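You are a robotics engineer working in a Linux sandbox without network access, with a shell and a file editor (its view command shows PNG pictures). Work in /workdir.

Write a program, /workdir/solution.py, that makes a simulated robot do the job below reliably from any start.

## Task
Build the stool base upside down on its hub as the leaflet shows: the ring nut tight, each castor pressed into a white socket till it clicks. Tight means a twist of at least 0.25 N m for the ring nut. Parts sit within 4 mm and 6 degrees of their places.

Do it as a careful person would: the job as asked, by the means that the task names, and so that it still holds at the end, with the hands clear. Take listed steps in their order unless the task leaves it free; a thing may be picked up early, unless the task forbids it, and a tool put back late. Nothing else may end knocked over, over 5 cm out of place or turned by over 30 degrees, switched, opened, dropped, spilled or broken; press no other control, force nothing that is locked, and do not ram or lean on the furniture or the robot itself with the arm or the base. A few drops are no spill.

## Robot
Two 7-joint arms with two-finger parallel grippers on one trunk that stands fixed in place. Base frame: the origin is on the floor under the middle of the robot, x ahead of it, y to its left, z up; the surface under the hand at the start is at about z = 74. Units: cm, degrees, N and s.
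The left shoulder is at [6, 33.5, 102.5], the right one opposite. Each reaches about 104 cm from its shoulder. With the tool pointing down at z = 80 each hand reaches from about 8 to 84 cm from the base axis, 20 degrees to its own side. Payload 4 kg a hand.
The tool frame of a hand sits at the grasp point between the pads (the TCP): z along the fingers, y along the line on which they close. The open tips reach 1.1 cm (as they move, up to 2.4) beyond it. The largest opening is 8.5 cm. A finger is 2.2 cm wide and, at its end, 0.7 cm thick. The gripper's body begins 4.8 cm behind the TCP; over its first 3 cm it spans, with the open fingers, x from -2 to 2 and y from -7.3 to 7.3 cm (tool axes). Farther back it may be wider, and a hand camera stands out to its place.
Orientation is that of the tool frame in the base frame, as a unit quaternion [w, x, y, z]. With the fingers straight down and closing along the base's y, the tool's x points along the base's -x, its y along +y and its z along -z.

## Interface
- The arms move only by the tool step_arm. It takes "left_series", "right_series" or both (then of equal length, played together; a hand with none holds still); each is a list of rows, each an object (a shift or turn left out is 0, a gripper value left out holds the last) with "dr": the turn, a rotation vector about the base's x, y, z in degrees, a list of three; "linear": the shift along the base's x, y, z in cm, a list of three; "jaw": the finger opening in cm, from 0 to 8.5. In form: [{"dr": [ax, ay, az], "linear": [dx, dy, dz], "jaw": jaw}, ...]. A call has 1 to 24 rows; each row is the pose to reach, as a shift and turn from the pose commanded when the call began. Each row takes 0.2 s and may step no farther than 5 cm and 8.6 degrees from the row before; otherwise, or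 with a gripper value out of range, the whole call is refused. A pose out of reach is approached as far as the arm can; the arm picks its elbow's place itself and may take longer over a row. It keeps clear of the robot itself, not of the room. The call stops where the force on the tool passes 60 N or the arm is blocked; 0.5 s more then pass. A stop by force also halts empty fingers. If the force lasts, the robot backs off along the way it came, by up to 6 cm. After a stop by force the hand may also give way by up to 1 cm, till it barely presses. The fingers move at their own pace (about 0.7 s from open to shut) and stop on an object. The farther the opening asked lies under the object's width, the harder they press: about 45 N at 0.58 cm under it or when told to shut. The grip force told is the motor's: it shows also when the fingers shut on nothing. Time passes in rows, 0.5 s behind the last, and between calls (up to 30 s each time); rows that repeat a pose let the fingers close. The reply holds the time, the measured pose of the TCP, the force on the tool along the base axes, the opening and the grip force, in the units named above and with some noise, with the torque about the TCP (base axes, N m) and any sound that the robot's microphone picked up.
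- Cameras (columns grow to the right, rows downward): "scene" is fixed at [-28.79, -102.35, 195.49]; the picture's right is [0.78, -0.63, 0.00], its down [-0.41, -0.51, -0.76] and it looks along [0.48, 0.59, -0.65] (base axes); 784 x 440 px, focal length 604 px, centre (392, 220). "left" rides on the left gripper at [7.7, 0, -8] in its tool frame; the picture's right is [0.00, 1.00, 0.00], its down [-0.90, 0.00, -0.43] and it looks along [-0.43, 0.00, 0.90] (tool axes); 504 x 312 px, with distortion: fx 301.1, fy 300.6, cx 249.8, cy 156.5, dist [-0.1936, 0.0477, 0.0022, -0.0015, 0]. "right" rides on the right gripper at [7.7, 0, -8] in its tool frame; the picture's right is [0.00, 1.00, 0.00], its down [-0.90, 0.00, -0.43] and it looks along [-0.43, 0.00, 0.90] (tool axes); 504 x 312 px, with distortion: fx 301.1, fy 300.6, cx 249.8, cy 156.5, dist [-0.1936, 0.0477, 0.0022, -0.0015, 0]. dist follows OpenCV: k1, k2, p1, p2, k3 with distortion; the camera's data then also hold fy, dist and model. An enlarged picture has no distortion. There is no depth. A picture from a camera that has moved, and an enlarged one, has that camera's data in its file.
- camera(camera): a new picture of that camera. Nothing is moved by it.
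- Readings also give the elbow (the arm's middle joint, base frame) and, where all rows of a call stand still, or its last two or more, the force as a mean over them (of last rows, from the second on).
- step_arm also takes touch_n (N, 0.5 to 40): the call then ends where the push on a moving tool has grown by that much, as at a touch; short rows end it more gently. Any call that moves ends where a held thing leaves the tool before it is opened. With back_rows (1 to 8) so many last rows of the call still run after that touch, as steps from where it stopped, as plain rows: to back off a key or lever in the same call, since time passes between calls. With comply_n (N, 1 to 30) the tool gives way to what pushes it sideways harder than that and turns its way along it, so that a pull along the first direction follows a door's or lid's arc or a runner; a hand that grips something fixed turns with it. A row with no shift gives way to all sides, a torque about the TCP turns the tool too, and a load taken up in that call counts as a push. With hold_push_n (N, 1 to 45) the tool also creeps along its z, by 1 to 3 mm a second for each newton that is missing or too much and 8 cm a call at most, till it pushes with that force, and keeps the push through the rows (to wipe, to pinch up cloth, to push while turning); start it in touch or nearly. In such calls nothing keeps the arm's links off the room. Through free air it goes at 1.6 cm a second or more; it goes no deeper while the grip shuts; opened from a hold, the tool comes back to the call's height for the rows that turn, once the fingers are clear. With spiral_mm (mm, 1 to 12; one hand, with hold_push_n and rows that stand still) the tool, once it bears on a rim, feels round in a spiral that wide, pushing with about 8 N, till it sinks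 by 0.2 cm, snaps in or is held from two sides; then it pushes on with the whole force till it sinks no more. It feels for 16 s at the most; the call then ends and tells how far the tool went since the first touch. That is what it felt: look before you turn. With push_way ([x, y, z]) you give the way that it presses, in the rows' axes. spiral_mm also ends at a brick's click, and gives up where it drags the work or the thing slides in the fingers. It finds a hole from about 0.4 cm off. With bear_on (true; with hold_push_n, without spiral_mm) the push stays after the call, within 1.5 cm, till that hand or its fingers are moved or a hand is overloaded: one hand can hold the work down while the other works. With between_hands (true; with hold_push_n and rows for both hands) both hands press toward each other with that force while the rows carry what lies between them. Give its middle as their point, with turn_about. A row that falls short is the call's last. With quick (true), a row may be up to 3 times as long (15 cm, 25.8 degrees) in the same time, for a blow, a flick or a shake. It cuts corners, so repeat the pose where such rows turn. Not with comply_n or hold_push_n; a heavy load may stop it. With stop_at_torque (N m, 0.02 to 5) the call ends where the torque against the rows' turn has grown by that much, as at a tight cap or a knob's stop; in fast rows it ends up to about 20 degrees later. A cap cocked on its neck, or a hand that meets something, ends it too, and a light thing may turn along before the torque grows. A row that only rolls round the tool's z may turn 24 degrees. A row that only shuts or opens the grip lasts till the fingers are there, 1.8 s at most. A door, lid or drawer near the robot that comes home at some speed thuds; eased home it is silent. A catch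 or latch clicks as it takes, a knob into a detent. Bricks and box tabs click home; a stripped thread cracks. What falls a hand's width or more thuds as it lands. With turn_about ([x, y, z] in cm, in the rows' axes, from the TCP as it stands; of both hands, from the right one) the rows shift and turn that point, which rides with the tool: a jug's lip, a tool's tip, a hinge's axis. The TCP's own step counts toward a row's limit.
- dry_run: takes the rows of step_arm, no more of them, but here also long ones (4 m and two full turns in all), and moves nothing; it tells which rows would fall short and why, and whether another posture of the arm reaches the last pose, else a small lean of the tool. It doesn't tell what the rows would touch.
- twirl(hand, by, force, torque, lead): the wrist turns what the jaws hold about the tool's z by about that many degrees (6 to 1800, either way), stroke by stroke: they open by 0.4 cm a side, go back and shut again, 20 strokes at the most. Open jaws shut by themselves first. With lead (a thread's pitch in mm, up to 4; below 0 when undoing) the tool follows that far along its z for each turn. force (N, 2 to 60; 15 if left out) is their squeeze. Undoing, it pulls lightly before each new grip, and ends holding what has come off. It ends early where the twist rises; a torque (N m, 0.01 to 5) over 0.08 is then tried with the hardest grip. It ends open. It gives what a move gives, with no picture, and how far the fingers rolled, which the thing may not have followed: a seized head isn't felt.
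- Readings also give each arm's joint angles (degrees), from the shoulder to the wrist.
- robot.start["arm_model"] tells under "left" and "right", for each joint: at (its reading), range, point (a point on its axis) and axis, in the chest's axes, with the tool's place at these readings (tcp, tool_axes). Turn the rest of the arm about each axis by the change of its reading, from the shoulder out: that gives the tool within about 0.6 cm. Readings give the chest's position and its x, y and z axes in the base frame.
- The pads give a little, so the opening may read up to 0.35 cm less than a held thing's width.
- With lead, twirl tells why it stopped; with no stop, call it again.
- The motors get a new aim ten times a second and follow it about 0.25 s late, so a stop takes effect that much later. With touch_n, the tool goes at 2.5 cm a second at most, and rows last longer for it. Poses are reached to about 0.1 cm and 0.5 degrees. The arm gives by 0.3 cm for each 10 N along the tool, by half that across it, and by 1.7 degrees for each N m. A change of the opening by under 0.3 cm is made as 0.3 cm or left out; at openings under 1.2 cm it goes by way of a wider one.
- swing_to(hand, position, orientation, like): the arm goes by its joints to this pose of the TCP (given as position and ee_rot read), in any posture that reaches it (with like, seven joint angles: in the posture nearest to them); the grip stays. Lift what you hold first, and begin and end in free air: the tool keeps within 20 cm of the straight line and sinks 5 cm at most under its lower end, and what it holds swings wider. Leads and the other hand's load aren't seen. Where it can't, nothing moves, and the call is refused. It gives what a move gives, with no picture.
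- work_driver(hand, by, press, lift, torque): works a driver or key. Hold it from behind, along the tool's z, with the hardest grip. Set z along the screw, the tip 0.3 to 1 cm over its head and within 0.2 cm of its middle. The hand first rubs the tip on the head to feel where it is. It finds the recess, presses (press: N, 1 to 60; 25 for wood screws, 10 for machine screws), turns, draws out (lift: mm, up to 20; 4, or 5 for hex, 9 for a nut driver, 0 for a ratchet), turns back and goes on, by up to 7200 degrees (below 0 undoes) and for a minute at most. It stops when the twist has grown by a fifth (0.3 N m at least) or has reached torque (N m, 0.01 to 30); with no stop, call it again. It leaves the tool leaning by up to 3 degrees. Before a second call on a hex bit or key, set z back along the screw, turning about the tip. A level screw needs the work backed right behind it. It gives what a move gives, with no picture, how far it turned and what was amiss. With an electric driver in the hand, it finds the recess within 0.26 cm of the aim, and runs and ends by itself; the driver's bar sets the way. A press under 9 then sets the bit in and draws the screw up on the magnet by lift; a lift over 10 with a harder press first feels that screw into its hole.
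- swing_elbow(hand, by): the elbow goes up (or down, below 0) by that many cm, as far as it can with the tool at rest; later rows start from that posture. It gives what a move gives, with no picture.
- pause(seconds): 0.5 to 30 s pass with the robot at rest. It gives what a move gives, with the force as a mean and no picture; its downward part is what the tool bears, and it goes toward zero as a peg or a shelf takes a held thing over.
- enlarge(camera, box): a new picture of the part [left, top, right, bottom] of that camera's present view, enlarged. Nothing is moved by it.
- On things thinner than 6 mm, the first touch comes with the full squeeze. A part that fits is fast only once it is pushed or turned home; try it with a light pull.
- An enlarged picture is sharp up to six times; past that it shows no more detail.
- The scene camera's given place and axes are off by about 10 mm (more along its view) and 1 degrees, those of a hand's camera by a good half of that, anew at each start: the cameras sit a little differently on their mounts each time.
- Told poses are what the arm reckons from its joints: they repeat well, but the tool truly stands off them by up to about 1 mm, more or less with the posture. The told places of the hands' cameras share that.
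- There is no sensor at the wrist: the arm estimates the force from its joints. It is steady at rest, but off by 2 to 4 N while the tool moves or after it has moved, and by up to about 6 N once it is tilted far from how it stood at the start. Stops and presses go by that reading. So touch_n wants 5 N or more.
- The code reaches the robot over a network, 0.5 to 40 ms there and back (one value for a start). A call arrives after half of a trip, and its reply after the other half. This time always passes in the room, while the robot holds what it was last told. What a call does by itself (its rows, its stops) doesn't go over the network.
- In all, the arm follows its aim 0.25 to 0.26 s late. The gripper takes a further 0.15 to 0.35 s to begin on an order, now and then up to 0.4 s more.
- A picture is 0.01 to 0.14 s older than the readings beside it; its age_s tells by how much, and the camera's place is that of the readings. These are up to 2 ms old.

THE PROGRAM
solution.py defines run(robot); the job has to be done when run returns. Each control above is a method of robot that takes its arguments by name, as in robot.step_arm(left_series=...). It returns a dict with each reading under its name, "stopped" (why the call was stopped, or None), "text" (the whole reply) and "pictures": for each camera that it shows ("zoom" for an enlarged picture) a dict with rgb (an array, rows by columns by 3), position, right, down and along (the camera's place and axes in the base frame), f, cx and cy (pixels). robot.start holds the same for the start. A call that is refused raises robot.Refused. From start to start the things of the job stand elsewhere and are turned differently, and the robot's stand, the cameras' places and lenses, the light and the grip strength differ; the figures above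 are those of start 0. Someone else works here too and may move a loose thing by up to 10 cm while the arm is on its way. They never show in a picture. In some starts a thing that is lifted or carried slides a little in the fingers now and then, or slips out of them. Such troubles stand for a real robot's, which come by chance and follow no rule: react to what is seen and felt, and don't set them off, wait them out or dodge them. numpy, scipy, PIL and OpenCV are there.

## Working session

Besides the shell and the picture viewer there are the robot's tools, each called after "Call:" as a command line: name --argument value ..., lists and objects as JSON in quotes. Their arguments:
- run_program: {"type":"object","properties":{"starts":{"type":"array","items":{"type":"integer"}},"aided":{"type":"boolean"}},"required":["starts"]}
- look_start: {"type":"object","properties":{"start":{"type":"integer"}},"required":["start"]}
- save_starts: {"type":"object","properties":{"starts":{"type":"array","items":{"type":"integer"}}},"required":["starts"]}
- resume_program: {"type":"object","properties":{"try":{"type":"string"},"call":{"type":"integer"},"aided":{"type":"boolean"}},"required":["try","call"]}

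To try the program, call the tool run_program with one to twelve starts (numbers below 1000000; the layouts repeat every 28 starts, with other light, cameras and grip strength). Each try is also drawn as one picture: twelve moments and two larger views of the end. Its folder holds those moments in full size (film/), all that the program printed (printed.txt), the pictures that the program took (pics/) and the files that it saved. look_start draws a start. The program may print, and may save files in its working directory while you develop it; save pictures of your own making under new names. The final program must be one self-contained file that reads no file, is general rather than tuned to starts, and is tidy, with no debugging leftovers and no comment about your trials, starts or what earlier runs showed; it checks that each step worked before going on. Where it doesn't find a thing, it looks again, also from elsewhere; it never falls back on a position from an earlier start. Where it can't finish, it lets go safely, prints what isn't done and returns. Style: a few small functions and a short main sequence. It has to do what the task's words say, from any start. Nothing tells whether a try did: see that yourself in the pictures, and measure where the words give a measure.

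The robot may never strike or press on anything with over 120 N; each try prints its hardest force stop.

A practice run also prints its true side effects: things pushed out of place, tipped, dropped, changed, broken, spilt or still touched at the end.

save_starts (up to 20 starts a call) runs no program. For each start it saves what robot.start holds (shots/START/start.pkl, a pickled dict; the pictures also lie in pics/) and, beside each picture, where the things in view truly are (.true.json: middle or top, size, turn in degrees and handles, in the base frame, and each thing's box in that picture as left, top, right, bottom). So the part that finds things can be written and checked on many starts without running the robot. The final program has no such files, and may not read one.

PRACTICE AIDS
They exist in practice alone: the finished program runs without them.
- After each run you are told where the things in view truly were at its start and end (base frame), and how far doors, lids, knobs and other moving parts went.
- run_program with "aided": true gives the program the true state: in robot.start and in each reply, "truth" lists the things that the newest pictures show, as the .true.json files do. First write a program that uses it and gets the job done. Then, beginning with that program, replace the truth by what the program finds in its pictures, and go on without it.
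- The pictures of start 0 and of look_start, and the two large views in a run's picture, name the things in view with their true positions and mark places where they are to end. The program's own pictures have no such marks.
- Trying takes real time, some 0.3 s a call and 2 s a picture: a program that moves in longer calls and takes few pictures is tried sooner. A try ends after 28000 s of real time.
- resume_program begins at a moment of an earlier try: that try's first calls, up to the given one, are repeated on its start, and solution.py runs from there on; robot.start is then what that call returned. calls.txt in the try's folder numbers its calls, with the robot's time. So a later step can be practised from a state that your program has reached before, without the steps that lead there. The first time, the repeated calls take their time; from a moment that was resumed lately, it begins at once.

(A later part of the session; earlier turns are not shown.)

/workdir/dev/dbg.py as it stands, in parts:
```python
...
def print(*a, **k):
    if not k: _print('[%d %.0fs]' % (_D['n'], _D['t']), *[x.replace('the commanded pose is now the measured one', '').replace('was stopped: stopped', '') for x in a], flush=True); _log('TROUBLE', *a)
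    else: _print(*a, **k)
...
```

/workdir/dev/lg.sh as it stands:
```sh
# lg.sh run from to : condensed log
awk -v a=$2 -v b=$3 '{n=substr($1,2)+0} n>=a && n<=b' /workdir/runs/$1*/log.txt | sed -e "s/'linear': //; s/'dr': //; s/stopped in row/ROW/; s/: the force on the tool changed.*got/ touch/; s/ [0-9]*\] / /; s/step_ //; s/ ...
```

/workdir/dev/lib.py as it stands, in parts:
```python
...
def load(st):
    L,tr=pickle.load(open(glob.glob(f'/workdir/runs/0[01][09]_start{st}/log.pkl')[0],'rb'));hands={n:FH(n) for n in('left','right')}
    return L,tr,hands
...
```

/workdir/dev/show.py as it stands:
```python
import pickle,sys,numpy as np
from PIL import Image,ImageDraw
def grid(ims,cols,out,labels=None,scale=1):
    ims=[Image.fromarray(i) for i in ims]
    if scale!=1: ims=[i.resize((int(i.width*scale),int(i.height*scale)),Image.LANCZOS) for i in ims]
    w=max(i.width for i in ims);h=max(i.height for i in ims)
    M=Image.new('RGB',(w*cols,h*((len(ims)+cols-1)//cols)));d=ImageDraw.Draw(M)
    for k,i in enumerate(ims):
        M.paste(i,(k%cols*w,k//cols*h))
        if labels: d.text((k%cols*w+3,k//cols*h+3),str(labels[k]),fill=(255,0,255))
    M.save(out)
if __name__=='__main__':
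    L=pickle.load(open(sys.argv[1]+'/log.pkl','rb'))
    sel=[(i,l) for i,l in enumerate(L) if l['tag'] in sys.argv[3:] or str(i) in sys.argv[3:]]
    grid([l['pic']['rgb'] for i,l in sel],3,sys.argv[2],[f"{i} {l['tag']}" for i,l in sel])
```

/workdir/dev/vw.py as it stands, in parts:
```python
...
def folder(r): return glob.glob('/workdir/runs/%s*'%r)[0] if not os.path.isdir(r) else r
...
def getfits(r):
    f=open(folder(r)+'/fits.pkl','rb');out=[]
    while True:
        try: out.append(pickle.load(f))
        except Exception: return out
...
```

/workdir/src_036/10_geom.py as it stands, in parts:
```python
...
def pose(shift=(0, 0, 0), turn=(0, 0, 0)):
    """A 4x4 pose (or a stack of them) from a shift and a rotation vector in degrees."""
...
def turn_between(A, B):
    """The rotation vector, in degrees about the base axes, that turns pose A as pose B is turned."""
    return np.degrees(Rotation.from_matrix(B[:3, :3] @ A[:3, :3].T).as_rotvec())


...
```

```bash
cd /workdir; cat src/40_view.py; cat dev/dbg.py
```

```text
# ---------------------------------------------------------------- pictures

MARGIN = 32         # pixels of padding round the tables of a view


def colours_at(image, pixels):
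    return cv2.remap(image, *np.float32(pixels).transpose(2, 0, 1), cv2.INTER_LINEAR, borderMode=cv2.BORDER_REPLICATE)


class View:
    """What a hand's camera shows, joined from enlarged pictures, with the fingers masked."""

    def __init__(self, hand, tiles):
        self.hand, self.tool, self.gap = hand, hand.pose, hand.gap
        self.screens = [(fingers(round(self.gap, 1)), self.tool)]
        self.told = frame(tiles[0]["position"], [tiles[0][key] for key in ("right", "down", "along")])
        self.f = tiles[0]["f"]
        corners = np.array([(np.array([(0, 0), t["rgb"].shape[1::-1]]) - (t["cx"], t["cy"])) * self.f / t["f"] for t in tiles])
        self.centre = -corners[:, 0].min(0) - 0.5
        self.size = np.round(corners[:, 1].max(0) - corners[:, 0].min(0)).astype(int)
        rgb, shown = np.zeros((*self.size[::-1], 3), np.float32), np.zeros(self.size[::-1], bool)
        for tile in tiles:
            scale = self.f / tile["f"]
            warp = np.c_[scale * np.eye(2), self.centre - scale * (np.array([tile["cx"], tile["cy"]]) - 0.5)]
            part = cv2.warpAffine(np.dstack([tile["rgb"], np.ones(tile["rgb"].shape[:2])]).astype(np.float32), warp, self.size)
            new, part = part[..., 3] > 0.99, part[..., :3]
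            both = shown & new & (part.min(2) > 15)
            rgb[new] = part[new] * (np.median(rgb[both] / part[both]) if both.any() else 1)
            shown |= new
        self.image = cv2.GaussianBlur(np.sqrt(rgb * 255), (0, 0), 1)
        self.shown = cv2.erode(shown.astype(np.uint8), np.ones((9, 9)), borderValue=0)
        self.clear, self.tables = self.shown.copy(), {}
        for piece in finger_corners(self.gap):
            outline = cv2.convexHull(self.pixels(put(inv(self.camera) @ self.tool, piece)).astype(np.int32))
            cv2.fillConvexPoly(self.clear, outline, 0)
            cv2.polylines(self.clear, [outline], True, 0, int(self.f / 50))

    @property
    def camera(self):
        return self.told @ self.hand.mount

    def pixels(self, seen):
        """The pixels of points in the camera's frame."""
        return seen[..., :2] / np.maximum(seen[..., 2:], 1) * self.f + self.centre

    def project(self, T, edges):
        """For edge samples in the frame T: their pixels, the ways across them in the picture, and their places for the camera."""
        M = inv(self.camera) @ T
        seen = put(M, edges[:, :3])
        return self.pixels(seen), unit(np.cross(edges[:, 3:6] @ M[:3, :3].T, seen)[:, :2]), seen

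    def sample(self, picture, points):
        """What a map of the view holds at these points of the room, and which of them are in clear sight."""
        u, v = np.clip(self.pixels(put(inv(self.camera), points)), 0, self.size - 1).astype(int).T
        return picture[v, u], self.clear[v, u] > 0

    def table(self, level):
        """Maps, at 1 / 2**level size, of the evidence in per cent for an edge in each of eight directions."""
        if level not in self.tables:
            image, fine = self.image, max(level - 2, 0)
            for _ in range(fine):
                image = cv2.pyrDown(image)
            gx, gy = (cv2.Sobel(image, -1, *k) / 8 for k in ((1, 0), (0, 1)))
            xx, yy, xy = (gx * gx).sum(2), (gy * gy).sum(2), (gx * gy).sum(2)
            way, strength = np.arctan2(2 * xy, xx - yy) / 2, (xx + yy) / (xx + yy + 40)
            step = 2 ** (level - fine)
            edges = np.array([cv2.GaussianBlur(cv2.dilate(strength * np.cos(way - k * np.pi / 8) ** 8, np.ones((step + 1,) * 2))
                                               [::step, ::step], (0, 0), 0.7) for k in range(8)])
            evidence = (edges - edges.mean(0) - 0.04) * self.clear[::2 ** level, ::2 ** level]
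            self.tables[level] = np.pad(np.int8(np.round(100 * evidence)), ((0, 0), (MARGIN, MARGIN), (MARGIN, MARGIN)))
        return self.tables[level]

    def lookup(self, seen, ways, tolerance):
        """The table for a tolerance in cm, its scale, and where in it edges at these places of the camera's frame fall."""
        level = int(np.clip(np.round(np.log2(tolerance * self.f / norm(seen[0].mean(0)))), 1, 5))
        table = self.table(level)
        u, v = np.moveaxis(self.pixels(seen) / 2 ** level + MARGIN + 0.5, -1, 0).astype(int)
        return table, 2 ** level, np.ravel_multi_index((ways, v, u), table.shape, mode="clip")

    def nearest_edges(self, at, across, reach):
        """From each pixel, how far along its line the likeliest edge is, and how clear that is."""
        steps = np.arange(-reach - 2, reach + 3)
        line = at[:, None] + across[:, None] * steps[:, None]
        profile = sum(colours_at(self.image, line + aside * across[:, None, ::-1] * (1, -1)) for aside in (-1.5, 0, 1.5))
        slope = norm(profile[:, 2:] - profile[:, :-2], axis=2) / 6
        a, b, c = slope[:, :-2], slope[:, 1:-1], slope[:, 2:]
        off = steps[2:-2] + np.clip((a - c) / np.minimum(2 * (a - 2 * b + c), -1e-6), -0.5, 0.5)
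        strength = np.where((b >= a) & (b >= c) & (b > 1.5), b / (b + 5), 0)
        best = np.arange(len(at)), (strength * np.exp(-(off / (0.7 * reach)) ** 2)).argmax(1)
        return off[best], strength[best]


# ---------------------------------------------------------------- finding things

@lru_cache(None)
def template(shape, sight):
    """Evenly spread samples (place, direction, length) of the outline that is seen from one side."""
    spacing = shape.radius / 25
    seen = shape.outline(shape.middle + 30 * SIGHTS[sight], spacing)
    picked = np.append(seen, 0)[np.linspace(0, len(seen) - 1, 96).astype(int)]
    return np.float32(np.c_[shape.edges[picked, :6], np.full(96, shape.edges[seen, 12].clip(spacing).sum() / 96)])


def directions(along, seen):
    """Which of the eight directions in the picture edges have that run along these ways at these places of a camera's frame."""
    across = np.cross(along, seen)
    return np.round(np.arctan2(across[..., 1], across[..., 0]) * (8 / np.pi)).astype(int) % 8


def lookups(shape, poses, view, tolerance, stride=1):
    """A view's table at this tolerance, its scale, where in it the samples of each pose fall, and their weight."""
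    M = inv(view.camera) @ poses
    middle, turn = put(M, shape.middle), M[:, :3, :3].transpose(0, 2, 1)
    sights, which = np.unique((-np.einsum("nij,nj->ni", turn, middle) @ SIGHTS.T).argmax(1), return_inverse=True)
    samples = np.array([template(shape, sight)[::stride] for sight in sights])[which]
    seen = put(M, samples[..., :3])
    return *view.lookup(seen, directions(samples[..., 3:6] @ turn, seen), tolerance), samples[:, 0, 6] * stride


def rate(shape, poses, views, tolerance):
    """The evidence for each pose in the views."""
    found = [lookups(shape, poses, view, tolerance) for view in views]
    return sum(table.take(index).sum(1) * weight for table, _, index, weight in found)


def scan(shape, turns, places, views, tolerance):
    """The evidence for each of the turns at each place."""
    evidence = np.zeros((len(places), len(turns)), np.float32)
    cell = min(norm(view.camera[:3, 3] - places.mean(0)) for view in views) / 6
    cells = np.unique((places - places.min(0)) // cell, axis=0, return_inverse=True)[1].ravel()
    for k in range(cells.max() + 1):
        group = np.flatnonzero(cells == k)
        middle = places[group].mean(0)
        for view in views:
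            pixels = view.pixels(put(inv(view.camera), np.vstack([middle, places[group]])))
            if (abs(pixels[0] / view.size - 0.5) < 0.6).all():
                table, scale, index, weight = lookups(shape, pose(middle) @ turns, view, tolerance, 2)
                shifts = np.round((pixels[1:] - pixels[0]) / scale).astype(int) @ (1, table.shape[2])
                shifts, which = np.unique(shifts, return_inverse=True)
                evidence[group] += np.array([table.take(index + shift, mode="clip").sum(1) * weight for shift in shifts])[which]
    return evidence


def settle(shape, poses, views, tolerance, plausible=lambda poses: 1):
    """The best pose that a random search finds round the given ones."""
    for size in tolerance * np.geomspace(1.3, 0.4, 5):
        poses = poses[np.argsort(-rate(shape, poses, views, size) * plausible(poses))[:8]]
        steps = random.normal(size=(2, 240, 3)) * random.uniform(0.2, 1, (2, 240, 1)) * size
        steps[:, :8] = 0
        poses = poses[np.arange(240) % len(poses)] @ pose(shape.middle) @ pose(steps[0], steps[1] * 110 / shape.radius) @ pose(-shape.middle)
    return poses[np.argmax(rate(shape, poses, views, 0.4 * tolerance) * plausible(poses))]


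def in_line(view, point, radius, things):
    """Those of the things that may hide a ball round a point."""
    eye = view.camera[:3, 3]
    middles = np.reshape([put(T, shape.middle) for shape, T in things], (-1, 3)) - eye
    along = np.clip(middles @ unit(point - eye), 0, norm(point - eye))
    return [thing for thing, off in zip(things, norm(middles - np.outer(along, unit(point - eye)), axis=1)) if off < radius + thing[0].radius]


def visible_edges(shape, T, view, others, spacing=None):
    """The samples of a shape's edges that are in the picture and hidden by nothing known."""
    eye = view.camera[:3, 3]
    local_eye = put(inv(T), eye)
    edges = shape.edges[shape.outline(local_eye, spacing or max(3 * norm(local_eye - shape.middle) / view.f, shape.radius / 45))]
    u, v = np.clip(view.pixels(put(inv(view.camera) @ T, edges[:, :3])), 0, view.size - 1).astype(int).T
    edges = edges[view.shown[v, u] > 0]
    for other, place in [] if others is None else in_line(view, put(T, shape.middle), shape.radius, [*view.screens, *others]):
        edges = edges[~other.hides(put(inv(place) @ T, edges[:, :3]), put(inv(place), eye), 0.05)]
    return edges


def fit(shape, T, views, others=(), reach=0.25, trust=(1, 1, 1, 10, 10, 10), axes=np.eye(4)):
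    """Draw a pose onto the edges of the views; also gives the share of its outline that lies on edges.

    The trust tells how far off it may be, in cm and degrees, along and about the given axes."""
    prior, axes = T, np.kron(np.eye(2), axes[:3, :3])
    stiffness = axes @ np.diag(1 / np.square(trust)) @ axes.T
    for turn, span in enumerate(reach * 0.7 ** np.arange(7)):
        if turn % 4 == 0:
            samples = [(view, edges) for view in views if len(edges := visible_edges(shape, T, view, others)) > 5]
        middle = put(T, shape.middle)
        H, g = stiffness.copy(), stiffness @ np.r_[put(prior, shape.middle) - middle, turn_between(T, prior)]
        hits = []
        for view, edges in samples:
            at, across, seen = view.project(T, edges)
            pixel = seen[:, 2] / view.f
            steps = max(3, int(span / pixel.mean()))
            off, strength = view.nearest_edges(at, across, steps)
            normal = np.c_[across, -np.sum(across * seen[:, :2], 1) / seen[:, 2]] @ view.camera[:3, :3].T
            J = np.c_[normal, np.radians(np.cross(put(T, edges[:, :3]) - middle, normal))]
            weight = strength / (1 + (off / (0.3 * steps)) ** 2) ** 2 / (pixel + 0.04) ** 2
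            H, g = H + J.T @ (J * weight[:, None]), g + J.T @ (weight * off * pixel)
            hits += list((abs(off) < np.maximum(1.3, 0.04 / pixel)) & (strength > 0.3))
        step = np.linalg.solve(H, g)
        T = pose(step[:3]) @ turned_about(T, middle, step[3:])
    return T, float(sum(hits)) / (len(hits) + 5)


def best(fits):
    return max(fits, key=lambda found: found[1])


def track(shape, T, views, others, trust, axes=np.eye(4)):
    """Like fit, but first searches at random all round the pose, two or three times as far as it is trusted."""
    trust, middle, guides = np.array(trust, float), put(T, shape.middle), []
    for view in views:
        if len(edges := visible_edges(shape, T, view, others)) > 5:
            edges, M = edges[::len(edges) // 100 + 1], inv(view.camera) @ T
            guides.append((view, edges[:, :3], directions(edges[:, 3:6] @ M[:3, :3].T, put(M, edges[:, :3]))))
    steps, spread = np.zeros((1, 6)), max(*trust[:3], *np.radians(trust[3:]) * shape.radius / 2)
    for size in np.geomspace(1.3, 0.07 / spread, 6):
        steps = np.vstack([steps, steps[np.arange(700) % len(steps)] + random.normal(size=(700, 6)) * size])
        poses = pose(middle) @ pose((steps * trust)[:, :3] @ axes[:3, :3].T, (steps * trust)[:, 3:] @ axes[:3, :3].T) @ pose(-middle) @ T
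        evidence = -0.6 * len(guides) * np.sum(steps ** 2, 1)
        for view, points, ways in guides:
            table, _, index = view.lookup(put(inv(view.camera) @ poses, points), ways, 0.55 * size * spread)
            evidence += table.take(index).mean(1)
        order = np.argsort(-evidence)[:30]
        steps = steps[order]
    return best(fit(shape, start, views, others, reach, trust, axes) for start, reach in ((poses[order[0]], 0.12), (T, 0.3)))


def aligned(view, shape, T, others, trust=0.2):
    """A view shifted so that it shows a shape just at this pose, if it shows it at all."""
    seen, support = track(shape, T, [view], others, (trust, trust, trust, 0.1, 0.1, 0.1))
    view = copy(view)
    if support > 0.4:
        view.told = pose((T - seen)[:3, 3]) @ view.told
    return view


def lattice(low, high, step):
    return np.stack(np.meshgrid(*[np.arange(a, b + 1e-6, step) for a, b in zip(low, high)]), -1).reshape(-1, 3)


def pads_seen(view):
    """The middle of the finger pads in a view's camera frame, or None where they don't stand out."""
    pads = Shape(*map(hull, finger_corners(view.gap)[::4]))
    fits = [fit(pads, view.tool @ pose(shift * Z), [view], None, 0.2, (1, 1, 1, 0.3, 0.3, 0.3)) for shift in (-0.3, 0, 0.3)]
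    T, support = best(fits)
    return put(inv(view.camera), T[:3, 3]) if support > 0.7 else None


def calibrate(hub, sightings):
    """Set the cameras' mounts so that the sightings (view, pose) of the hub and of the pads agree; gives the hub's pose."""
    hands = list({view.hand: None for view, _ in sightings})
    hubs, pads = [(view, inv(view.camera) @ T) for view, T in sightings], []

    def unpack(x):
        return hub @ pose(x[:3], (0, 0, x[3])), dict(zip(hands, (pose(m[:3], m[3:]) for m in x[4:].reshape(-1, 6))))

    def errors(x):
        (true_hub, mounts), rows = unpack(x), [x[4:] / 0.6]
        for view, seen in hubs:
            T = view.told @ mounts[view.hand] @ seen
            rows += [(T - true_hub)[:3, 3] / 0.06, turn_between(true_hub, T) / 0.25]
        return np.concatenate(rows + [(put(view.told @ mounts[view.hand], seen) - view.tool[:3, 3]) / 0.05 for view, seen in pads])
    for first in (True, False):
        hub, mounts = unpack(least_squares(errors, np.zeros(4 + 6 * len(hands)), loss="soft_l1").x)
        for hand in hands:
            hand.mount = mounts[hand]
        pads = [(view, seen) for view, _ in hubs if first and (seen := pads_seen(view)) is not None]
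    return hub




# ======== development aids (not part of the final program)
import time as _time, sys as _sys, traceback as _tb, pickle as _pk
np.set_printoptions(precision=2, suppress=True, linewidth=200)
_CAP = 6000
_D = dict(n=0, t=0.0, t0=_time.time(), pic=0)
def _say(*a): print('[%d %.0fs %.0f]' % (_D['n'], _D['t'], _time.time() - _D['t0']), *a, flush=True)
def _nm(shape): return next((k.name for k in KINDS if k.shape is shape), 'hub' if shape is HUB else 'wheels' if shape is WHEELS else 'other')
def _ps(T): return '%s r%s' % (T[:3, 3], turn_between(pose(), T).round(1))
_LOG = open('log.txt', 'w')
def _log(*a): print('[%d %.0fs %.0f]' % (_D['n'], _D['t'], _time.time() - _D['t0']), *a, file=_LOG, flush=True)
_call = Hand.call
def _dcall(self, control, **k):
    if _time.time() - _D['t0'] > _CAP or _D['t'] > 3600: raise KeyboardInterrupt('cap')
    try: r = _call(self, control, **k)
    except Trouble as e: _log('REFUSED', self.joints.round(), np.round(k.get('like', 0)), bool(self.held)); raise
    _D['n'] += 1; _D['t'] = r.get('time_s', _D['t'])
    if _sys._getframe(2).f_code.co_name == 'press': _D['F'] = _D.get('F', 0) + 1
    if control not in ('enlarge', 'pause'):
        o = {a: b for a, b in k.items() if not a.endswith('series') and a not in ('position', 'orientation', 'like', 'hand')}
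        rows = k.get(self.name + '_series', [])
        extra = [l for l in r['text'].split('\n') if l.strip() and ('click' in l or not l.startswith(('left_', 'right_', 'chest', 'time_s', 'stops so', 'stopped'))) and 'joints allow' not in l] + [str(r['stopped'] or '')[:150]]
        _log(self.name[0], control[:5], len(rows), {a: np.round(b, 2).tolist() for a, b in rows[-1].items()} if rows else '', o or '', '->', self.pose[:3, 3], 'g', self.gap, 'F', self.force, 'q', self.joints.round().astype(int) if control == 'swing_to' else '', ' | '.join(extra)[:500])
    return r
Hand.call = _dcall
_vinit = View.__init__
def _dvinit(self, hand, tiles):
    _vinit(self, hand, tiles); _D['n'] += len(tiles); self.n = _D['n']
    _pk.dump(dict(hand=hand.name, pose=hand.pose, gap=hand.gap, mount=hand.mount, tiles=[{**t, 'rgb': cv2.imencode('.jpg', t['rgb'], [1, 96])[1]} for t in tiles]), open('view%04d.pkl' % self.n, 'wb'))
View.__init__ = _dvinit
_FITS = open('fits.pkl', 'wb')
def _logfit(_fit):
  def f(shape, T, views, others=(), *a, **k):
    R, s = _fit(shape, T, views, others, *a, **k)
    fr = _sys._getframe(1)
    while fr.f_code.co_name in ('<listcomp>', '<genexpr>', 'best'): fr = fr.f_back
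    who = fr.f_code.co_name
    if who not in ('polish', 'pads_seen', 'track'):
        _log('  ' + _fit.__name__, who, _nm(shape), [v.n for v in views], 'sup %.2f' % s, 'moved', put(R, shape.middle) - put(T, shape.middle), turn_between(T, R).round(1))
        _pk.dump(dict(n=_D['n'], who=who, name=_nm(shape), T0=T, T=R, sup=s, views=[(v.n, v.camera) for v in views], args=(a, k),
                      others=[(_nm(o), P) for o, P in others or ()]), _FITS); _FITS.flush()
    return R, s
  return f
fit, track = _logfit(fit), _logfit(track)
def _wrap(cls, name, after):
    f = getattr(cls, name) if cls else globals()[name]
    def g(*a, **k):
        t = _time.time(); r = f(*a, **k); after(r, _time.time() - t, *a, **k); return r
    setattr(cls, name, g) if cls else globals().__setitem__(name, g)
def _state(b): 
    _pk.dump(dict(hub=b.hub, mounts=[h.mount for h in b.hands], drifts=[h.drift for h in b.hands], posts=[h.post for h in b.hands], held=[b.parts.index(h.held) if h.held else None for h in b.hands],
                  parts=[{**{a: v for a, v in vars(p).items() if a not in ('kind', 'shape')}, 'kind': p.kind.name} for p in b.parts]), open('state%04d.pkl' % _D['n'], 'wb'))
_wrap(Bench, 'survey', lambda r, t, b: (_say('survey', _ps(b.hub), [len(b.loose(k)) for k in KINDS], 'drift', *[h.drift[:3, 3] for h in b.hands]), _state(b)))
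_wrap(Bench, 'spot', lambda r, t, b, kind, *a: _log('spot', kind.name, '%.0fs' % t, [(p.middle, int(angle(p.pose[:3, 2], Z))) for p in b.loose(kind)]))
_wrap(Bench, 'plan', lambda r, t, b, part, start, goals: _sys._getframe(2).f_code.co_name == 'fetch' and _log('plan', part.kind.name, part.middle, len(goals), '%.1fs' % t, r and ('%.1f' % r.cost, r.hand.name, r.goal[:3, 3], 'lean %.0f %.0f' % tuple(angle((P @ r.grip.pose)[:3, 2], -Z) for P in (part.pose, r.goal)))))
_wrap(Bench, 'set_aside', lambda r, t, b, part, *a: (_log('aside', part.kind.name, r, part.middle), _D.__setitem__('aside', _D.get('aside', '') + part.kind.name[0] * bool(r))))
_wrap(Bench, 'look_for', lambda r, t, b, kind, near: _say('look_for', kind.name, near))
_wrap(Bench, 'line_up', lambda r, t, b, hand, *a: (_log('lined up', hand.held.kind.name, _ps(r)), _state(b)))
_wrap(Bench, 'let_go', lambda r, t, b, hand: _state(b))
_wrap(None, 'press', lambda r, t, hand: _log('press', _D['F']))
_wrap(None, 'with_stem', lambda r, t, T, *a: _log('  stem', turn_between(T, r).round()))
_wrap(None, 'lower', lambda r, t, hand, *a, **k: (_say if r > (0.8 if hand.held.kind is CASTOR else 0.35) else _log)('lower', hand.held.kind.name, hand.name[0], '%.2f' % r, hand.force))
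_fetch = Bench.fetch
def _dfetch(b, *a): _state(b); _log('FETCH', a[0].name); return _fetch(b, *a)
Bench.fetch = _dfetch
_print = print
def print(*a, **k):
    if not k: _print('[%d %.0fs]' % (_D['n'], _D['t']), *[x.replace('the commanded pose is now the measured one', '').replace('was stopped: stopped', '') for x in a], flush=True); _log('TROUBLE', *a)
    else: _print(*a, **k)
_BENCH = []
_binit = Bench.__init__
def _dbinit(b, robot):
    _BENCH.append(b)
    if robot.start.get('time_s', 0) > 0:
        folder, n = open('/workdir/dev/resume.txt').read().split()
        robot.start = {**_pk.load(open('/workdir/shots/%s/start.pkl' % folder.split('start')[1], 'rb')), **{k: v for k, v in robot.start.items() if k != 'pictures'}}
        _binit(b, robot); S = _pk.load(open('/workdir/runs/%s/state%04d.pkl' % (folder, int(n)), 'rb')); b.set_hub(S['hub']); _D['n'] = int(n)
        for d in S['parts']:
            kind = next(k for k in KINDS if k.name == d['kind']); p = Part(kind, kind.shape, d['pose']); vars(p).update({k: v for k, v in d.items() if k != 'kind'}); b.parts.append(p)
        for h, m, post, held in zip(b.hands, S['mounts'], S['posts'], S['held']): h.mount, h.post, h.held = m, post, None if held is None else b.parts[held]
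        for h, drift in zip(b.hands, S['drifts']): h.drift = drift
        Bench.survey = lambda b: None
    else: _binit(b, robot)
Bench.__init__ = _dbinit
_run = run
def run(robot):
    try: _run(robot)
    except BaseException: print(' '.join('%s:%d' % (f.name, f.lineno) for f in _tb.extract_tb(_sys.exc_info()[2])), repr(_sys.exc_info()[1]))
    _say('end', [len(_BENCH[0].fitted(k)) for k in KINDS], 'aside', _D.get('aside'), 'presses', _D.get('F')); _state(_BENCH[0]); import resource; _log('cpu', resource.getrusage(0)[:3])
```

```bash
cd /workdir/dev; ls ../runs | tail -14; bash lg.sh 038_start80 0 110 200
```

```text
037_start69
037_start87
038_start63
038_start68
038_start70
038_start71
038_start72
038_start73
038_start75
038_start76
038_start78
038_start80
038_start81
038_start83
[1 15s r swing 0 -> [ 38.02 -48.01 112.01] g 8.52 F [-1.3 -1. -0.4] q [ 60 16 112 96 -23 84 -126] 
[2 24s l swing 0 -> [ 63.44 2.98 107.63] g 8.52 F [-0.7 1. 0.4] q [ 32 35 -1 56 12 72 -35] 
[7 25s fit hub_near hub [7] sup 0.87 moved [ 0.01 0.03 -0.03] [-2.5 -0.8 -0.7]
[7 25s fit hub_near hub [7] sup 0.24 moved [ 0.01 -0.08 -0.08] [-0.5 -0.8 0.6]
[7 25s fit hub_near hub [7] sup 0.29 moved [-0.08 -0.12 -0.16] [-0.3 -0.1 -0.3]
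[7 25s fit hub_near hub [7] sup 0.31 moved [-0.11 -0.06 -0.25] [-0.1 0.4 0.6]
[8 29s l swing 0 -> [66.46 11.9 97.49] g 8.52 F [-0.3 -0.2 -1.9] q [19 36 -1 71 0 55 1] 
[13 30s fit hub_near hub [13] sup 0.93 moved [ 0.04 -0.02 0.51] [-0.8 0.3 0.1]
[14 36s l swing 0 -> [68. 14.73 97.32] g 8.52 F [ 0.2 0.8 -2.5] q [ 19 53 2 36 1 91 -97] 
[19 37s fit hub_near hub [19] sup 0.92 moved [ 0. -0.08 -0.12] [-1.3 -0.2 0. ]
[19 37s fit hub_near hub [19] sup 0.91 moved [ 0.04 -0.08 -0.13] [ 0.8 -0.8 -0.1]
[20 41s l swing 0 -> [59.13 15.39 95.1 ] g 8.52 F [-0.4 0.5 -1.4] q [ 40 30 36 92 -29 50 -149] 
[25 42s fit hub_near hub [25] sup 0.81 moved [-0. -0.01 -0.09] [-0.6 1.2 0.6]
[26 47s l swing 0 -> [ 37.98 47.95 112.01] g 8.52 F [-1.6 2.2 -0.7] q [ 60 16 113 97 -23 84 -126] 
[27 53s r swing 0 -> [66.46 11.21 97.58] g 8.52 F [ 1.9 -0.2 0.3] q [ 39 55 2 34 4 74 -18] 
[32 54s fit hub_near hub [32] sup 0.93 moved [0.05 0. 0.39] [ 0.9 -0.6 -1.2]
[33 62s r swing 0 -> [63.63 4.66 96.43] g 8.52 F [0.2 0.2 0.4] q [ 32 55 2 33 -6 86 -140] 
[34 63s r 1 {[1.65, 0.95, -0.01], [0.01, 0.09, -0.08]} -> [65.33 5.51 96.42] g 8.52 F [-0.1 -0.9 0.8] q 
[39 64s fit hub_near hub [39] sup 0.84 moved [-0.01 0.12 -0.08] [ 0.6 -1.6 0.4]
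[39 64s fit hub_near hub [39] sup 0.62 moved [-0.15 -0.39 0.7 ] [ 0.9 0.1 -0.5]
[40 65s r 1 {[-1.59, -0.96, 0.0], [0.0, 0.0, 0.0]} -> [63.71 4.67 96.41] g 8.52 F [1.9 1.2 1.8] q 
[41 81s r swing 0 -> [59.12 7.77 95.03] g 8.52 F [0. 3.1 0.7] q [ 26 45 -28 63 29 61 150] 
[46 82s fit hub_near hub [46] sup 0.55 moved [-0.15 -0.03 0.08] [-0. 2.4 0.7]
[47 89s l swing 0 -> [ 56.17 46.32 110.63] g 8.52 F [-2. 0.4 -2.2] q [-31 32 2 60 -30 96 -76] 
[48 104s r swing 0 -> [ 50.85 -25.35 105.63] g 8.52 F [ 1.3 -1.3 0.1] q [ 41 20 47 86 -17 77 -148] 
[54 118s r swing 0 -> [ 61.04 -12.08 105.62] g 8.52 F [-0.1 0.1 1.4] q [22 41 -3 45 6 94 86] 
[60 124s r swing 0 -> [ 65.63 -29.98 108.33] g 8.52 F [1.1 0.1 0.5] q [ 5 25 2 72 0 63 -3] 
[66 128s r swing 0 -> [ 65.65 -4.92 108.3 ] g 8.52 F [ 1.1 -1.3 -0.7] q [ 30 36 2 52 9 74 -30] 
[72 133s r swing 0 -> [ 56.14 -23.31 110.64] g 8.52 F [ 1.1 1.2 -3.3] q [ -5 20 2 78 -32 77 -94] 
[73 136s l swing 0 -> [ 50.84 49.37 105.62] g 8.52 F [-1.2 -0.5 -0.6] q [ -20 21 3 79 -4 77 -131] 
[79 150s l swing 0 -> [ 61.05 36.02 105.66] g 8.52 F [-1.4 -2.1 1.5] q [ -2 33 -2 59 5 86 110] 
[85 157s l swing 0 -> [ 65.7 53.95 108.29] g 8.52 F [ 0.6 -0.4 1.9] q [-22 31 2 61 -10 69 26] 
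[91 160s l swing 0 -> [ 65.66 28.96 108.29] g 8.52 F [-1.2 0.7 -2.6] q [ 5 25 1 71 1 63 -5] 
[96 161s spot plate 21s [(array([ 51.07, -12.04, 76.03]), 0)]
[96 161s spot ring nut 1s [(array([ 77.82, -12.03, 76.52]), 0)]
[96 161s spot leg 24s [(array([56.25, 44.65, 78.42]), 1), (array([74.71, 34.06, 77.46]), 11), (array([62.4 , 44.64, 78.47]), 1), (array([48.91, 42.96, 78.42]), 2), (array([80.45, 43.12, 77.39]), 10)]
[96 161s spot castor 91s [(array([ 45.38, -20.65, 76.44]), 117), (array([59.87, 0.15, 77.41]), 106), (array([ 66.32, -13.67, 77.42]), 93), (array([ 64.93, -25.54, 77.42]), 54)]
[96 161s spot socket 41s [(array([ 75.09, -37.66, 75.92]), 0), (array([ 73.05, -21.9 , 76.77]), 0), (array([ 67.24, -21.68, 76.72]), 0), (array([ 76.07, -32.1 , 76.75]), 0), (array([ 83.03, -19.71, 76
[97 195s l swing 0 -> [ 56.1 46.33 110.64] g 8.52 F [ 0. 1. -1.3] q [-32 31 0 61 -30 95 -76] 
[99 196s track aligned hub [99] sup 0.82 moved [-0.1 0.31 -0.08] [-0. -0. -0.]
[101 198s track aligned hub [101] sup 0.82 moved [-0.05 -0.44 -0.31] [-0. -0. -0.1]
[102 204s l swing 0 -> [59.93 0.04 92.95] g 8.52 F [-2.1 -0.3 -0.4] q [ 34 54 0 42 4 88 -128] 
[103 205s l 3 {[-0.05, 0.01, -8.14], [0.02, -0.31, -0.24]} -> [59.85 0.01 84.83] g 8.52 F [-1.5 1.5 0.8] q 
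[110 207s track inspect castor [108] sup 0.56 moved [ 0.1 -0.17 0.07] [-2.1 -0.3 2.4]
[110 207s track aligned wheels [108] sup 0.85 moved [-0.03 -0.05 0.17] [-0. 0. -0.1]
[110 207s track aligned wheels [110] sup 0.65 moved [-0.05 0.09 0.14] [ 0. 0. -0.1]
[110 207s fit with_stem castor [108, 110] sup 0.76 moved [-0. 0. -0.] [-0.8 0.1 -0.4]
[110 207s stem [-10. -1. -0.]
[110 207s aside castor True [59.96 -0.02 77.48]
```

```bash
cd /workdir/dev; cat vw.py; python vw.py 038_start80 ../v/a.png 13 19 25 32 39 46; cat ../src/50_hand.py
```

```text
"""usage: vw.py run out n1 n2 ... : draws views with the fits made in them"""
from lib import *
SH={k.name:k.shape for k in KINDS};SH['hub']=HUB;SH['wheels']=WHEELS
def folder(r): return glob.glob('/workdir/runs/%s*'%r)[0] if not os.path.isdir(r) else r
def getview(r,n):
    d=pickle.load(open(folder(r)+'/view%04d.pkl'%n,'rb'));h=FH(d['hand']);h.pose,h.gap,h.mount=d['pose'],d['gap'],d['mount']
    v=View(h,[{**t,'rgb':cv2.imdecode(t['rgb'],1)} for t in d['tiles']]);v.n=n;return v
def getfits(r):
    f=open(folder(r)+'/fits.pkl','rb');out=[]
    while True:
        try: out.append(pickle.load(f))
        except Exception: return out
if __name__=='__main__':
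    r=sys.argv[1];F=getfits(r);ims=[];labs=[]
    for a in sys.argv[3:]:
        n=int(a.rstrip('r'));v=getview(r,n);items=[]
        if not a.endswith('r'):
            last={}
            for f in F:
                for m,cam in f['views']:
                    if m==n and f['name'] in SH and (f['name'] not in last or f['who']!='inspect' or f['sup']>last[f['name']][0]['sup']): last[f['name']]=(f,cam)
            for f,cam in last.values(): items.append((SH[f['name']],v.camera@inv(cam)@f['T'],(0,255,0) if f['name']!='hub' else (0,128,255)))
        im=draw(v,items);s=640/im.shape[1];ims.append(cv2.resize(im,None,fx=s,fy=s,interpolation=cv2.INTER_AREA));labs.append(a)
    grid(ims,2 if len(ims)<5 else 3,sys.argv[2],labs,1 if len(ims)<5 else .8)
# ---------------------------------------------------------------- hands

class Trouble(Exception):
    """A step didn't work out."""


TRAVEL_HEIGHT, HOVER = SURFACE + 19, 6.5
CLUTTER = SURFACE + 8.5         # how high things may reach whose place isn't known


class Hand:
    def __init__(self, robot, name):
        self.robot, self.name, self.side = robot, name, 1 if name == "left" else -1
        self.shoulder = SHOULDER * (1, self.side, 1)
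        self.post = tool_pose((38, 48 * self.side, 112), 0, 10)     # where it waits and watches
        self.mount, self.drift = pose(), pose()                     # the camera's error, and what is left of that at the post
        self.held, self.clicked = None, False
        self.read(robot.start)

    def read(self, reply):
        w, *turn = reply[self.name + "_ee_rot"]
        self.pose = pose(reply[self.name + "_position"], Rotation.from_quat([*turn, w]).as_rotvec(degrees=True))
        self.gap, self.joints = reply[self.name + "_finger_gap"], np.array(reply[self.name + "_joint angles"])
        self.force = np.array(reply[self.name + "_force"])
        self.clicked |= any(line.startswith("heard") and "snap" in line for line in reply["text"].splitlines())
        return reply

    def call(self, control, **arguments):
        try:
            return self.read(getattr(self.robot, control)(**arguments))
        except self.robot.Refused as why:
            raise Trouble(str(why)) from None

    def step(self, rows, **options):
        return self.call("step_arm", **{self.name + "_series": rows}, **options)

    def jaw(self, opening):
        if abs(opening - self.gap) > 0.15:
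            self.step([{"jaw": float(min(opening, 8.5))}])

    def move(self, T, pace=3.5, **options):
        """Go straight to a pose, at so many cm a row; tells why the move was stopped, if it was."""
        for _ in range(6):
            shift, turn = T[:3, 3] - self.pose[:3, 3], turn_between(self.pose, T)
            count = int(max(norm(shift) / pace, norm(turn) / 7)) + 1
            rows = [{"linear": (shift * k / count).tolist(), "dr": (turn * k / count).tolist()} for k in range(1, min(count, 24) + 1)]
            stopped = self.step(rows, **options)["stopped"]
            if stopped or count <= 24:
                return stopped

    def reach(self, T, within=0.5, **options):
        """Go straight to a pose and make sure of being there."""
        for tries in range(4):
            off = norm(T[:3, 3] - self.pose[:3, 3]) + norm(turn_between(self.pose, T)) / 10
            if off < max(within, (0, 0.16, 0.25, 0.5)[tries]):
                return
            if stopped := self.move(T, **options):
                raise Trouble(f"the {self.name} hand was stopped: {stopped}")
        raise Trouble(f"the {self.name} hand fell short")

    def above(self, T, height=TRAVEL_HEIGHT):
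        """Poses over the given ones at the height for swings, drawn in as far as the arm needs."""
        T = raised(T, np.maximum(height - T[..., 2, 3], 0))
        wrist = put(T, -HAND * Z) - self.shoulder
        spare = np.sqrt(np.maximum((UPPER + FORE - 3) ** 2 - wrist[..., 2:] ** 2, 0)) - norm(wrist[..., :2], axis=-1, keepdims=True)
        return pose(unit(wrist * (1, 1, 0)) * np.clip(spare, -15, 0)) @ T

    def posture(self, T, sink=0.0, height=TRAVEL_HEIGHT):
        """For poses that the tool comes down to, and sinks under: the joint angles above them, and the slack on the way."""
        (q, slack), *lower = (postures(self.side, P) for P in (self.above(T, height), T, raised(T, -sink)))
        for lower_q, lower_slack in lower:
            slack = np.where(abs(lower_q - q).max(-1) < 70, np.minimum(slack, lower_slack), -99)
        chosen = np.arange(len(T)), (np.minimum(slack, 15) - (0, 2, 2, 5, 5)).argmax(1)
        return q[chosen], slack[chosen]

    def effort(self, T):
        """How awkward it is to work at these poses; infinite where it can't be done."""
        lean, slack = angle(T[..., :3, 2], -Z), np.zeros(T.shape[:-2])
        near = (lean < 62) & (norm(put(T, -HAND * Z) - self.shoulder, axis=-1) < UPPER + FORE - 1)
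        if near.any():
            slack[near] = self.posture(raised(T[near], HOVER), HOVER)[1]
        return np.where(slack > 5, np.maximum(20 - slack, 0) / 6 + (lean / 45) ** 3, np.inf)

    def points(self):
        """Points all over the hand and what it holds, in the tool's frame."""
        load = [put(self.held.in_hand, self.held.shape.skin)] if self.held else []
        return np.vstack([hand_points(self.gap), *load])

    def sweep(self, T, grip):
        """Points that the hand passes as it comes down to a pose and shuts in a grip."""
        way = np.array([T, raised(T, HOVER), (raised(T, HOVER) + self.above(T)) / 2, self.above(T)])
        return np.vstack([put(T, hand_points(grip.width)), *put(way, hand_points(grip.opening))])

    def pose_at(self, joints):
        start = self.robot.start
        return frame(start["chest position"], start["chest axes"]) @ forward(start["arm_model"][self.name], joints)

    def swing(self, T, joints, splits=4):
        """Go to a pose by the joints, in shorter legs if the robot won't do it in one."""
        x, y, z, w = Rotation.from_matrix(T[:3, :3]).as_quat()
        try:
            reply = self.call("swing_to", hand=self.name, position=T[:3, 3].tolist(), orientation=[w, x, y, z], like=joints.tolist())
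        except Trouble:
            if not splits:
                raise
            halfway = (self.joints + joints) / 2
            self.swing(self.pose_at(halfway[None])[0], halfway, splits - 1)
            return self.swing(T, joints, splits - 1)
        if reply["stopped"]:
            raise Trouble(f"the {self.name} arm's swing was stopped: {reply['stopped']}")

    def route(self, joints, lift, things):
        """The room on a swing to these joint angles, with the arm drawn up halfway by so many degrees, and its angles there."""
        halfway = (self.joints + joints) / 2 - lift * np.eye(7)[1]
        path = self.pose_at(np.vstack([np.linspace(self.joints, halfway, 9), np.linspace(halfway, joints, 9)])[1:-1])
        points = put(path, self.points())
        return min(clearance(points, things, 2.5).min(), points[..., 2].min() - CLUTTER) - lift / 50, lift, halfway

    def travel(self, T, things, sink=0.0):
        """Rise, swing over as high as the things ask for, and come down to a pose."""
        for height in (TRAVEL_HEIGHT, TRAVEL_HEIGHT + 7):
            self.reach(self.above(self.pose, height), 1.5)
            joints = self.posture(T[None], sink, height)[0][0]
            room, lift, halfway = max(self.route(joints, lift, things) for lift in (0, 12, 25, 40))
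            if room > 1:
                break
        if lift:
            self.swing(self.pose_at(halfway[None])[0], halfway)
        self.swing(self.above(T, height), joints)
        self.reach(T)

    def viewpoint(self, point, distance, heading, slant, things):
        """A pose from which the camera sees a point, as nearly as may be toward a heading and at a slant from the vertical."""
        aside, steeper = (a.ravel() for a in np.meshgrid(np.arange(-180, 180, 10), np.arange(-20, 21, 5)))
        T = tool_pose((0, 0, 0), heading + aside, slant + steeper - LENS_TILT)
        T = pose(point - put(T @ LENS, distance * Z)) @ T
        cost = 0.3 * abs(aside) + abs(steeper) + np.where(self.posture(T)[1] > 6, 0, np.inf)
        for i in np.argsort(cost)[:np.isfinite(cost).sum()]:
            if clearance(put(T[i], self.points()), things).min() > 2.5:
                return T[i]
        raise Trouble(f"the {self.name} camera can't get a view")

    def look(self, point=None, radius=0.0):
        """The camera's whole view, or the ball round a point, as sharp as it can be had."""
        lens = self.robot.start["pictures"][self.name]
        size = np.array(lens["rgb"].shape[1::-1], float)
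        centre = half = size / 2
        self.call("pause", seconds=0.5)
        if self.held and self.gap < 1:
            raise Trouble(f"the {self.held.kind.name} has slipped out")
        if point is not None:
            seen = put(inv(self.pose @ LENS @ self.mount), point)
            ray = np.clip(seen[:2] / max(seen[2], 1), -1, 1)
            pixel = ray * lens["f"] * (1 + np.polyval([lens["dist"][1], lens["dist"][0], 0], ray @ ray)) + (lens["cx"], lens["cy"])
            half = half * np.clip(radius * lens["f"] / norm(seen) / half[1], 1 / 6, 1)
            centre = np.clip(pixel, half, size - half)
        spans = [(-1, 0.05), (-0.05, 1)] if half[0] > size[0] / 8 else [(-1, 1)]
        boxes = [np.round(centre + half * np.transpose([across, down])).ravel().tolist() for down in spans for across in spans]
        return View(self, [self.robot.enlarge(camera=self.name, box=box)["pictures"]["zoom"] for box in boxes])
```

View /workdir/v/a.png

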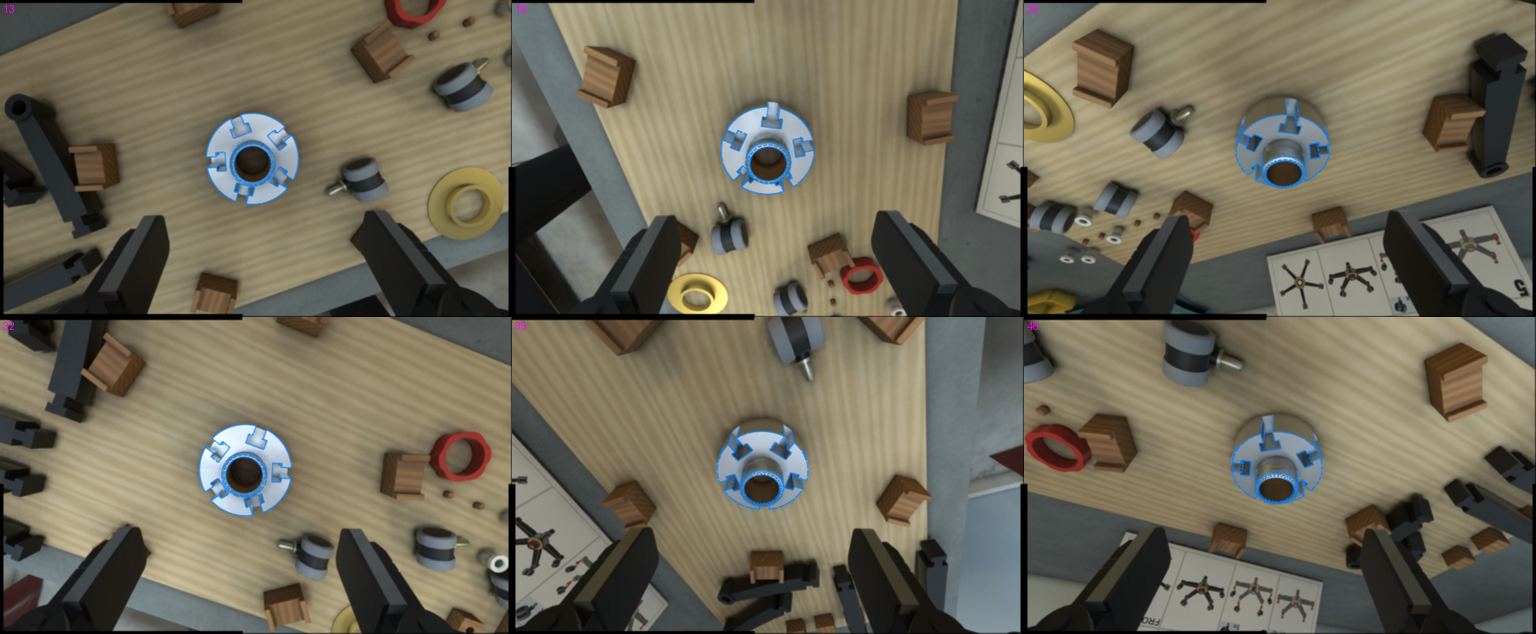

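```bash
cd /workdir/dev; cat lib.py | head -60; cat > t_cal.py <<'E'
from vw import *
r=sys.argv[1]
F=[f for f in getfits(r) if f['who']=='hub_near']
for f in F:
    if f['sup']>0.45: print(f['views'][0][0],'%.2f'%f['sup'],f['T0'][:3,3],f['T'][:3,3],turn_between(pose(),f['T']).round(1))
S=pickle.load(open(sorted(glob.glob(folder(r)+'/state*.pkl'))[0],'rb'))
print(S['hub'][:3,3],turn_between(pose(),S['hub']))
for m in S['mounts']: print(m[:3,3],turn_between(pose(),m))
E
python t_cal.py 038_start80; python t_cal.py 038_start76; cat ../runs/038_start80/printed.txt | head -40
```

```text
import sys,pickle,time,glob,os
os.environ['OMP_NUM_THREADS']=os.environ['OPENBLAS_NUM_THREADS']='1'
for f in sorted(glob.glob('/workdir/src/*.py')): exec(compile(open(f).read(),f,'exec'))
from show import grid
cv2.setNumThreads(1)
np.set_printoptions(precision=2,suppress=True,linewidth=170)
class FH:
    def __init__(s,n): s.name=n;s.mount=np.eye(4);s.white=np.ones(3,np.float32)*255*200;s.gap=8.5
def mkview(l,hands):
    h=hands[l['hand']];p=l['pics'][0];C=pose(p['position'],Rotation.from_matrix(np.transpose([p[k] for k in('right','down','along')])).as_rotvec(degrees=True));h.pose=l['T'] if 'exact' in l else C@inv(LENS);h.gap=l['gap']
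    v=View(h,[{**p,'rgb':cv2.imdecode(p['rgb'],1)} for p in l['pics']]);v.tag=l['tag'];return v
def load(st):
    L,tr=pickle.load(open(glob.glob(f'/workdir/runs/0[01][09]_start{st}/log.pkl')[0],'rb'));hands={n:FH(n) for n in('left','right')}
    return L,tr,hands
def draw(v,items,crop=None,scale=1,others=()):
    im=np.clip(v.image**2/255,0,255).astype(np.uint8)
    if scale!=1: im=cv2.resize(im,None,fx=scale,fy=scale,interpolation=cv2.INTER_CUBIC)
    for sh,T,*c in items:
        e=visible_edges(sh,T,v,others)
        for q in v.pixels(put(inv(v.camera)@T,e[:,:3])): cv2.circle(im,tuple(np.round(((q+.5)*scale-.5)*16).astype(int)),11,c[0] if c else (0,255,0),-1,cv2.LINE_AA,4)
    if crop is not None:
        p,r=crop;c=put(inv(v.camera),p);q=(v.pixels(c)+.5)*scale;R=int(r*v.f/c[2]*scale);im=cv2.getRectSubPix(im,(2*R,2*R),tuple(map(float,q)))
    return im
def box_places(lo,hi,step): return np.stack(np.meshgrid(*[np.arange(a,b+1e-6,step) for a,b in zip(lo,hi)]),-1).reshape(-1,3)
NAMES={'stool leg':'leg','white socket':'socket','clamp plate':'plate','stool castor':'castor'}
def world(st):
    cal=pickle.load(open('/workdir/dev/cal.pkl','rb'));L,tr,hands=load(st)
    for n in hands: hands[n].mount=cal[st][1][n]
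    return cal[st][0],[mkview(l,hands) for l in L if l['tag']=='survey'],tr,hands,L
7 0.87 [67.42 11.5  79.79] [67.44 11.53 79.75] [0.7 0.  1.1]
13 0.93 [67.44 11.46 79.19] [67.48 11.44 79.71] [ 0.2 -0.2  1.1]
19 0.92 [67.95 12.21 79.76] [67.96 12.13 79.65] [-0.   0.6  1. ]
19 0.91 [67.92 12.22 79.77] [67.96 12.13 79.65] [-0.   0.5  1. ]
25 0.81 [67.22 12.48 79.56] [67.22 12.48 79.47] [-0.9  0.4  0.7]
32 0.93 [67.84 12.58 79.23] [67.88 12.59 79.62] [-0.3 -1.2 -0.2]
39 0.84 [67.53 11.2  79.38] [67.53 11.32 79.3 ] [-0.7  0.9  0.1]
39 0.62 [67.73 11.87 78.26] [67.58 11.48 78.96] [0.8 1.  0.7]
46 0.55 [67.52 11.78 78.55] [67.37 11.74 78.63] [ 1.8 -1.6  0.8]
[67.4  11.98 79.65] [0.   0.   0.17]
[-0.57  0.25  0.09] [-0.02  0.2   0.98]
[ 0.64  0.32 -0.04] [-0.67 -0.59 -0.36]
7 0.87 [67.43 12.42 78.06] [67.42 12.4  78.44] [0.6 0.3 1.2]
13 0.93 [67.69 12.32 77.95] [67.73 12.31 78.41] [0.3 0.3 1.2]
19 0.90 [67.21 12.1  78.36] [67.2  12.09 78.38] [-0.4  0.5  1.1]
19 0.90 [67.26 12.36 79.23] [67.2  12.09 78.38] [-0.4  0.5  1.1]
25 0.80 [67.59 11.64 78.42] [67.57 11.66 78.38] [-0.8  0.1  1. ]
25 0.60 [66.73 12.22 79.44] [67.26 11.89 78.75] [1.4 1.5 2.2]
32 0.87 [67.59 11.63 79.21] [67.58 11.62 79.32] [-0.7  0.5  0.1]
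32 0.91 [67.51 11.54 78.84] [67.58 11.62 79.33] [-0.5  0.1  0.1]
39 0.86 [67.46 12.35 79.12] [67.4  12.22 79.34] [0.5 0.  0.3]
39 0.85 [67.33 12.11 79.46] [67.4  12.22 79.34] [0.4 0.  0.3]
46 0.79 [67.62 12.37 79.21] [67.57 12.34 79.33] [ 0.3 -0.3  0.2]
46 0.84 [66.93 12.   80.1 ] [67.49 12.3  79.43] [-0.1  0.4  0.1]
[67.55 12.04 79.11] [0.   0.   0.22]
[ 0.27  0.39 -0.65] [0.28 0.1  1.  ]
[-0.17 -0.08  0.15] [ 0.24 -0.21 -0.12]
[101 198s 442] survey [67.4  11.98 79.65] r[0.  0.  0.2] [1, 1, 5, 4, 5] drift [ 0.1  -0.31  0.08] [0.05 0.44 0.31]
[457 608s] lay_plate: the plate wasn't caught
[495 686s] lay_plate: the plate wasn't caught
[533 761s] lay_plate: the plate wasn't caught
[571 825s] lay_plate: the plate wasn't caught
[609 888s] lay_plate: the plate wasn't caught
[793 1248s] fit_socket: the socket has slipped out
[822 1301s 1898] look_for socket [85.43 11.02 86.59]
[839 1337s] fit_socket: the socket wasn't caught
[880 1410s] fit_socket: the socket wasn't caught
[918 1479s] fit_socket: the socket wasn't caught
[956 1549s] fit_socket: the socket wasn't caught
[994 1623s] fit_socket: the socket wasn't caught
[1033 1706s] fit_socket: the socket wasn't caught
[1071 1776s] fit_socket: the socket wasn't caught
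[1109 1846s] fit_socket: the socket wasn't caught
[1177 1959s] fit_socket: the socket wasn't caught
[1177 1959s] Gave up, as fit_socket failed time and again. Not fitted: 5 x socket, 5 x castor.
[1183 1980s 2648] end [1, 1, 5, 0, 0] aside cclc presses None
```

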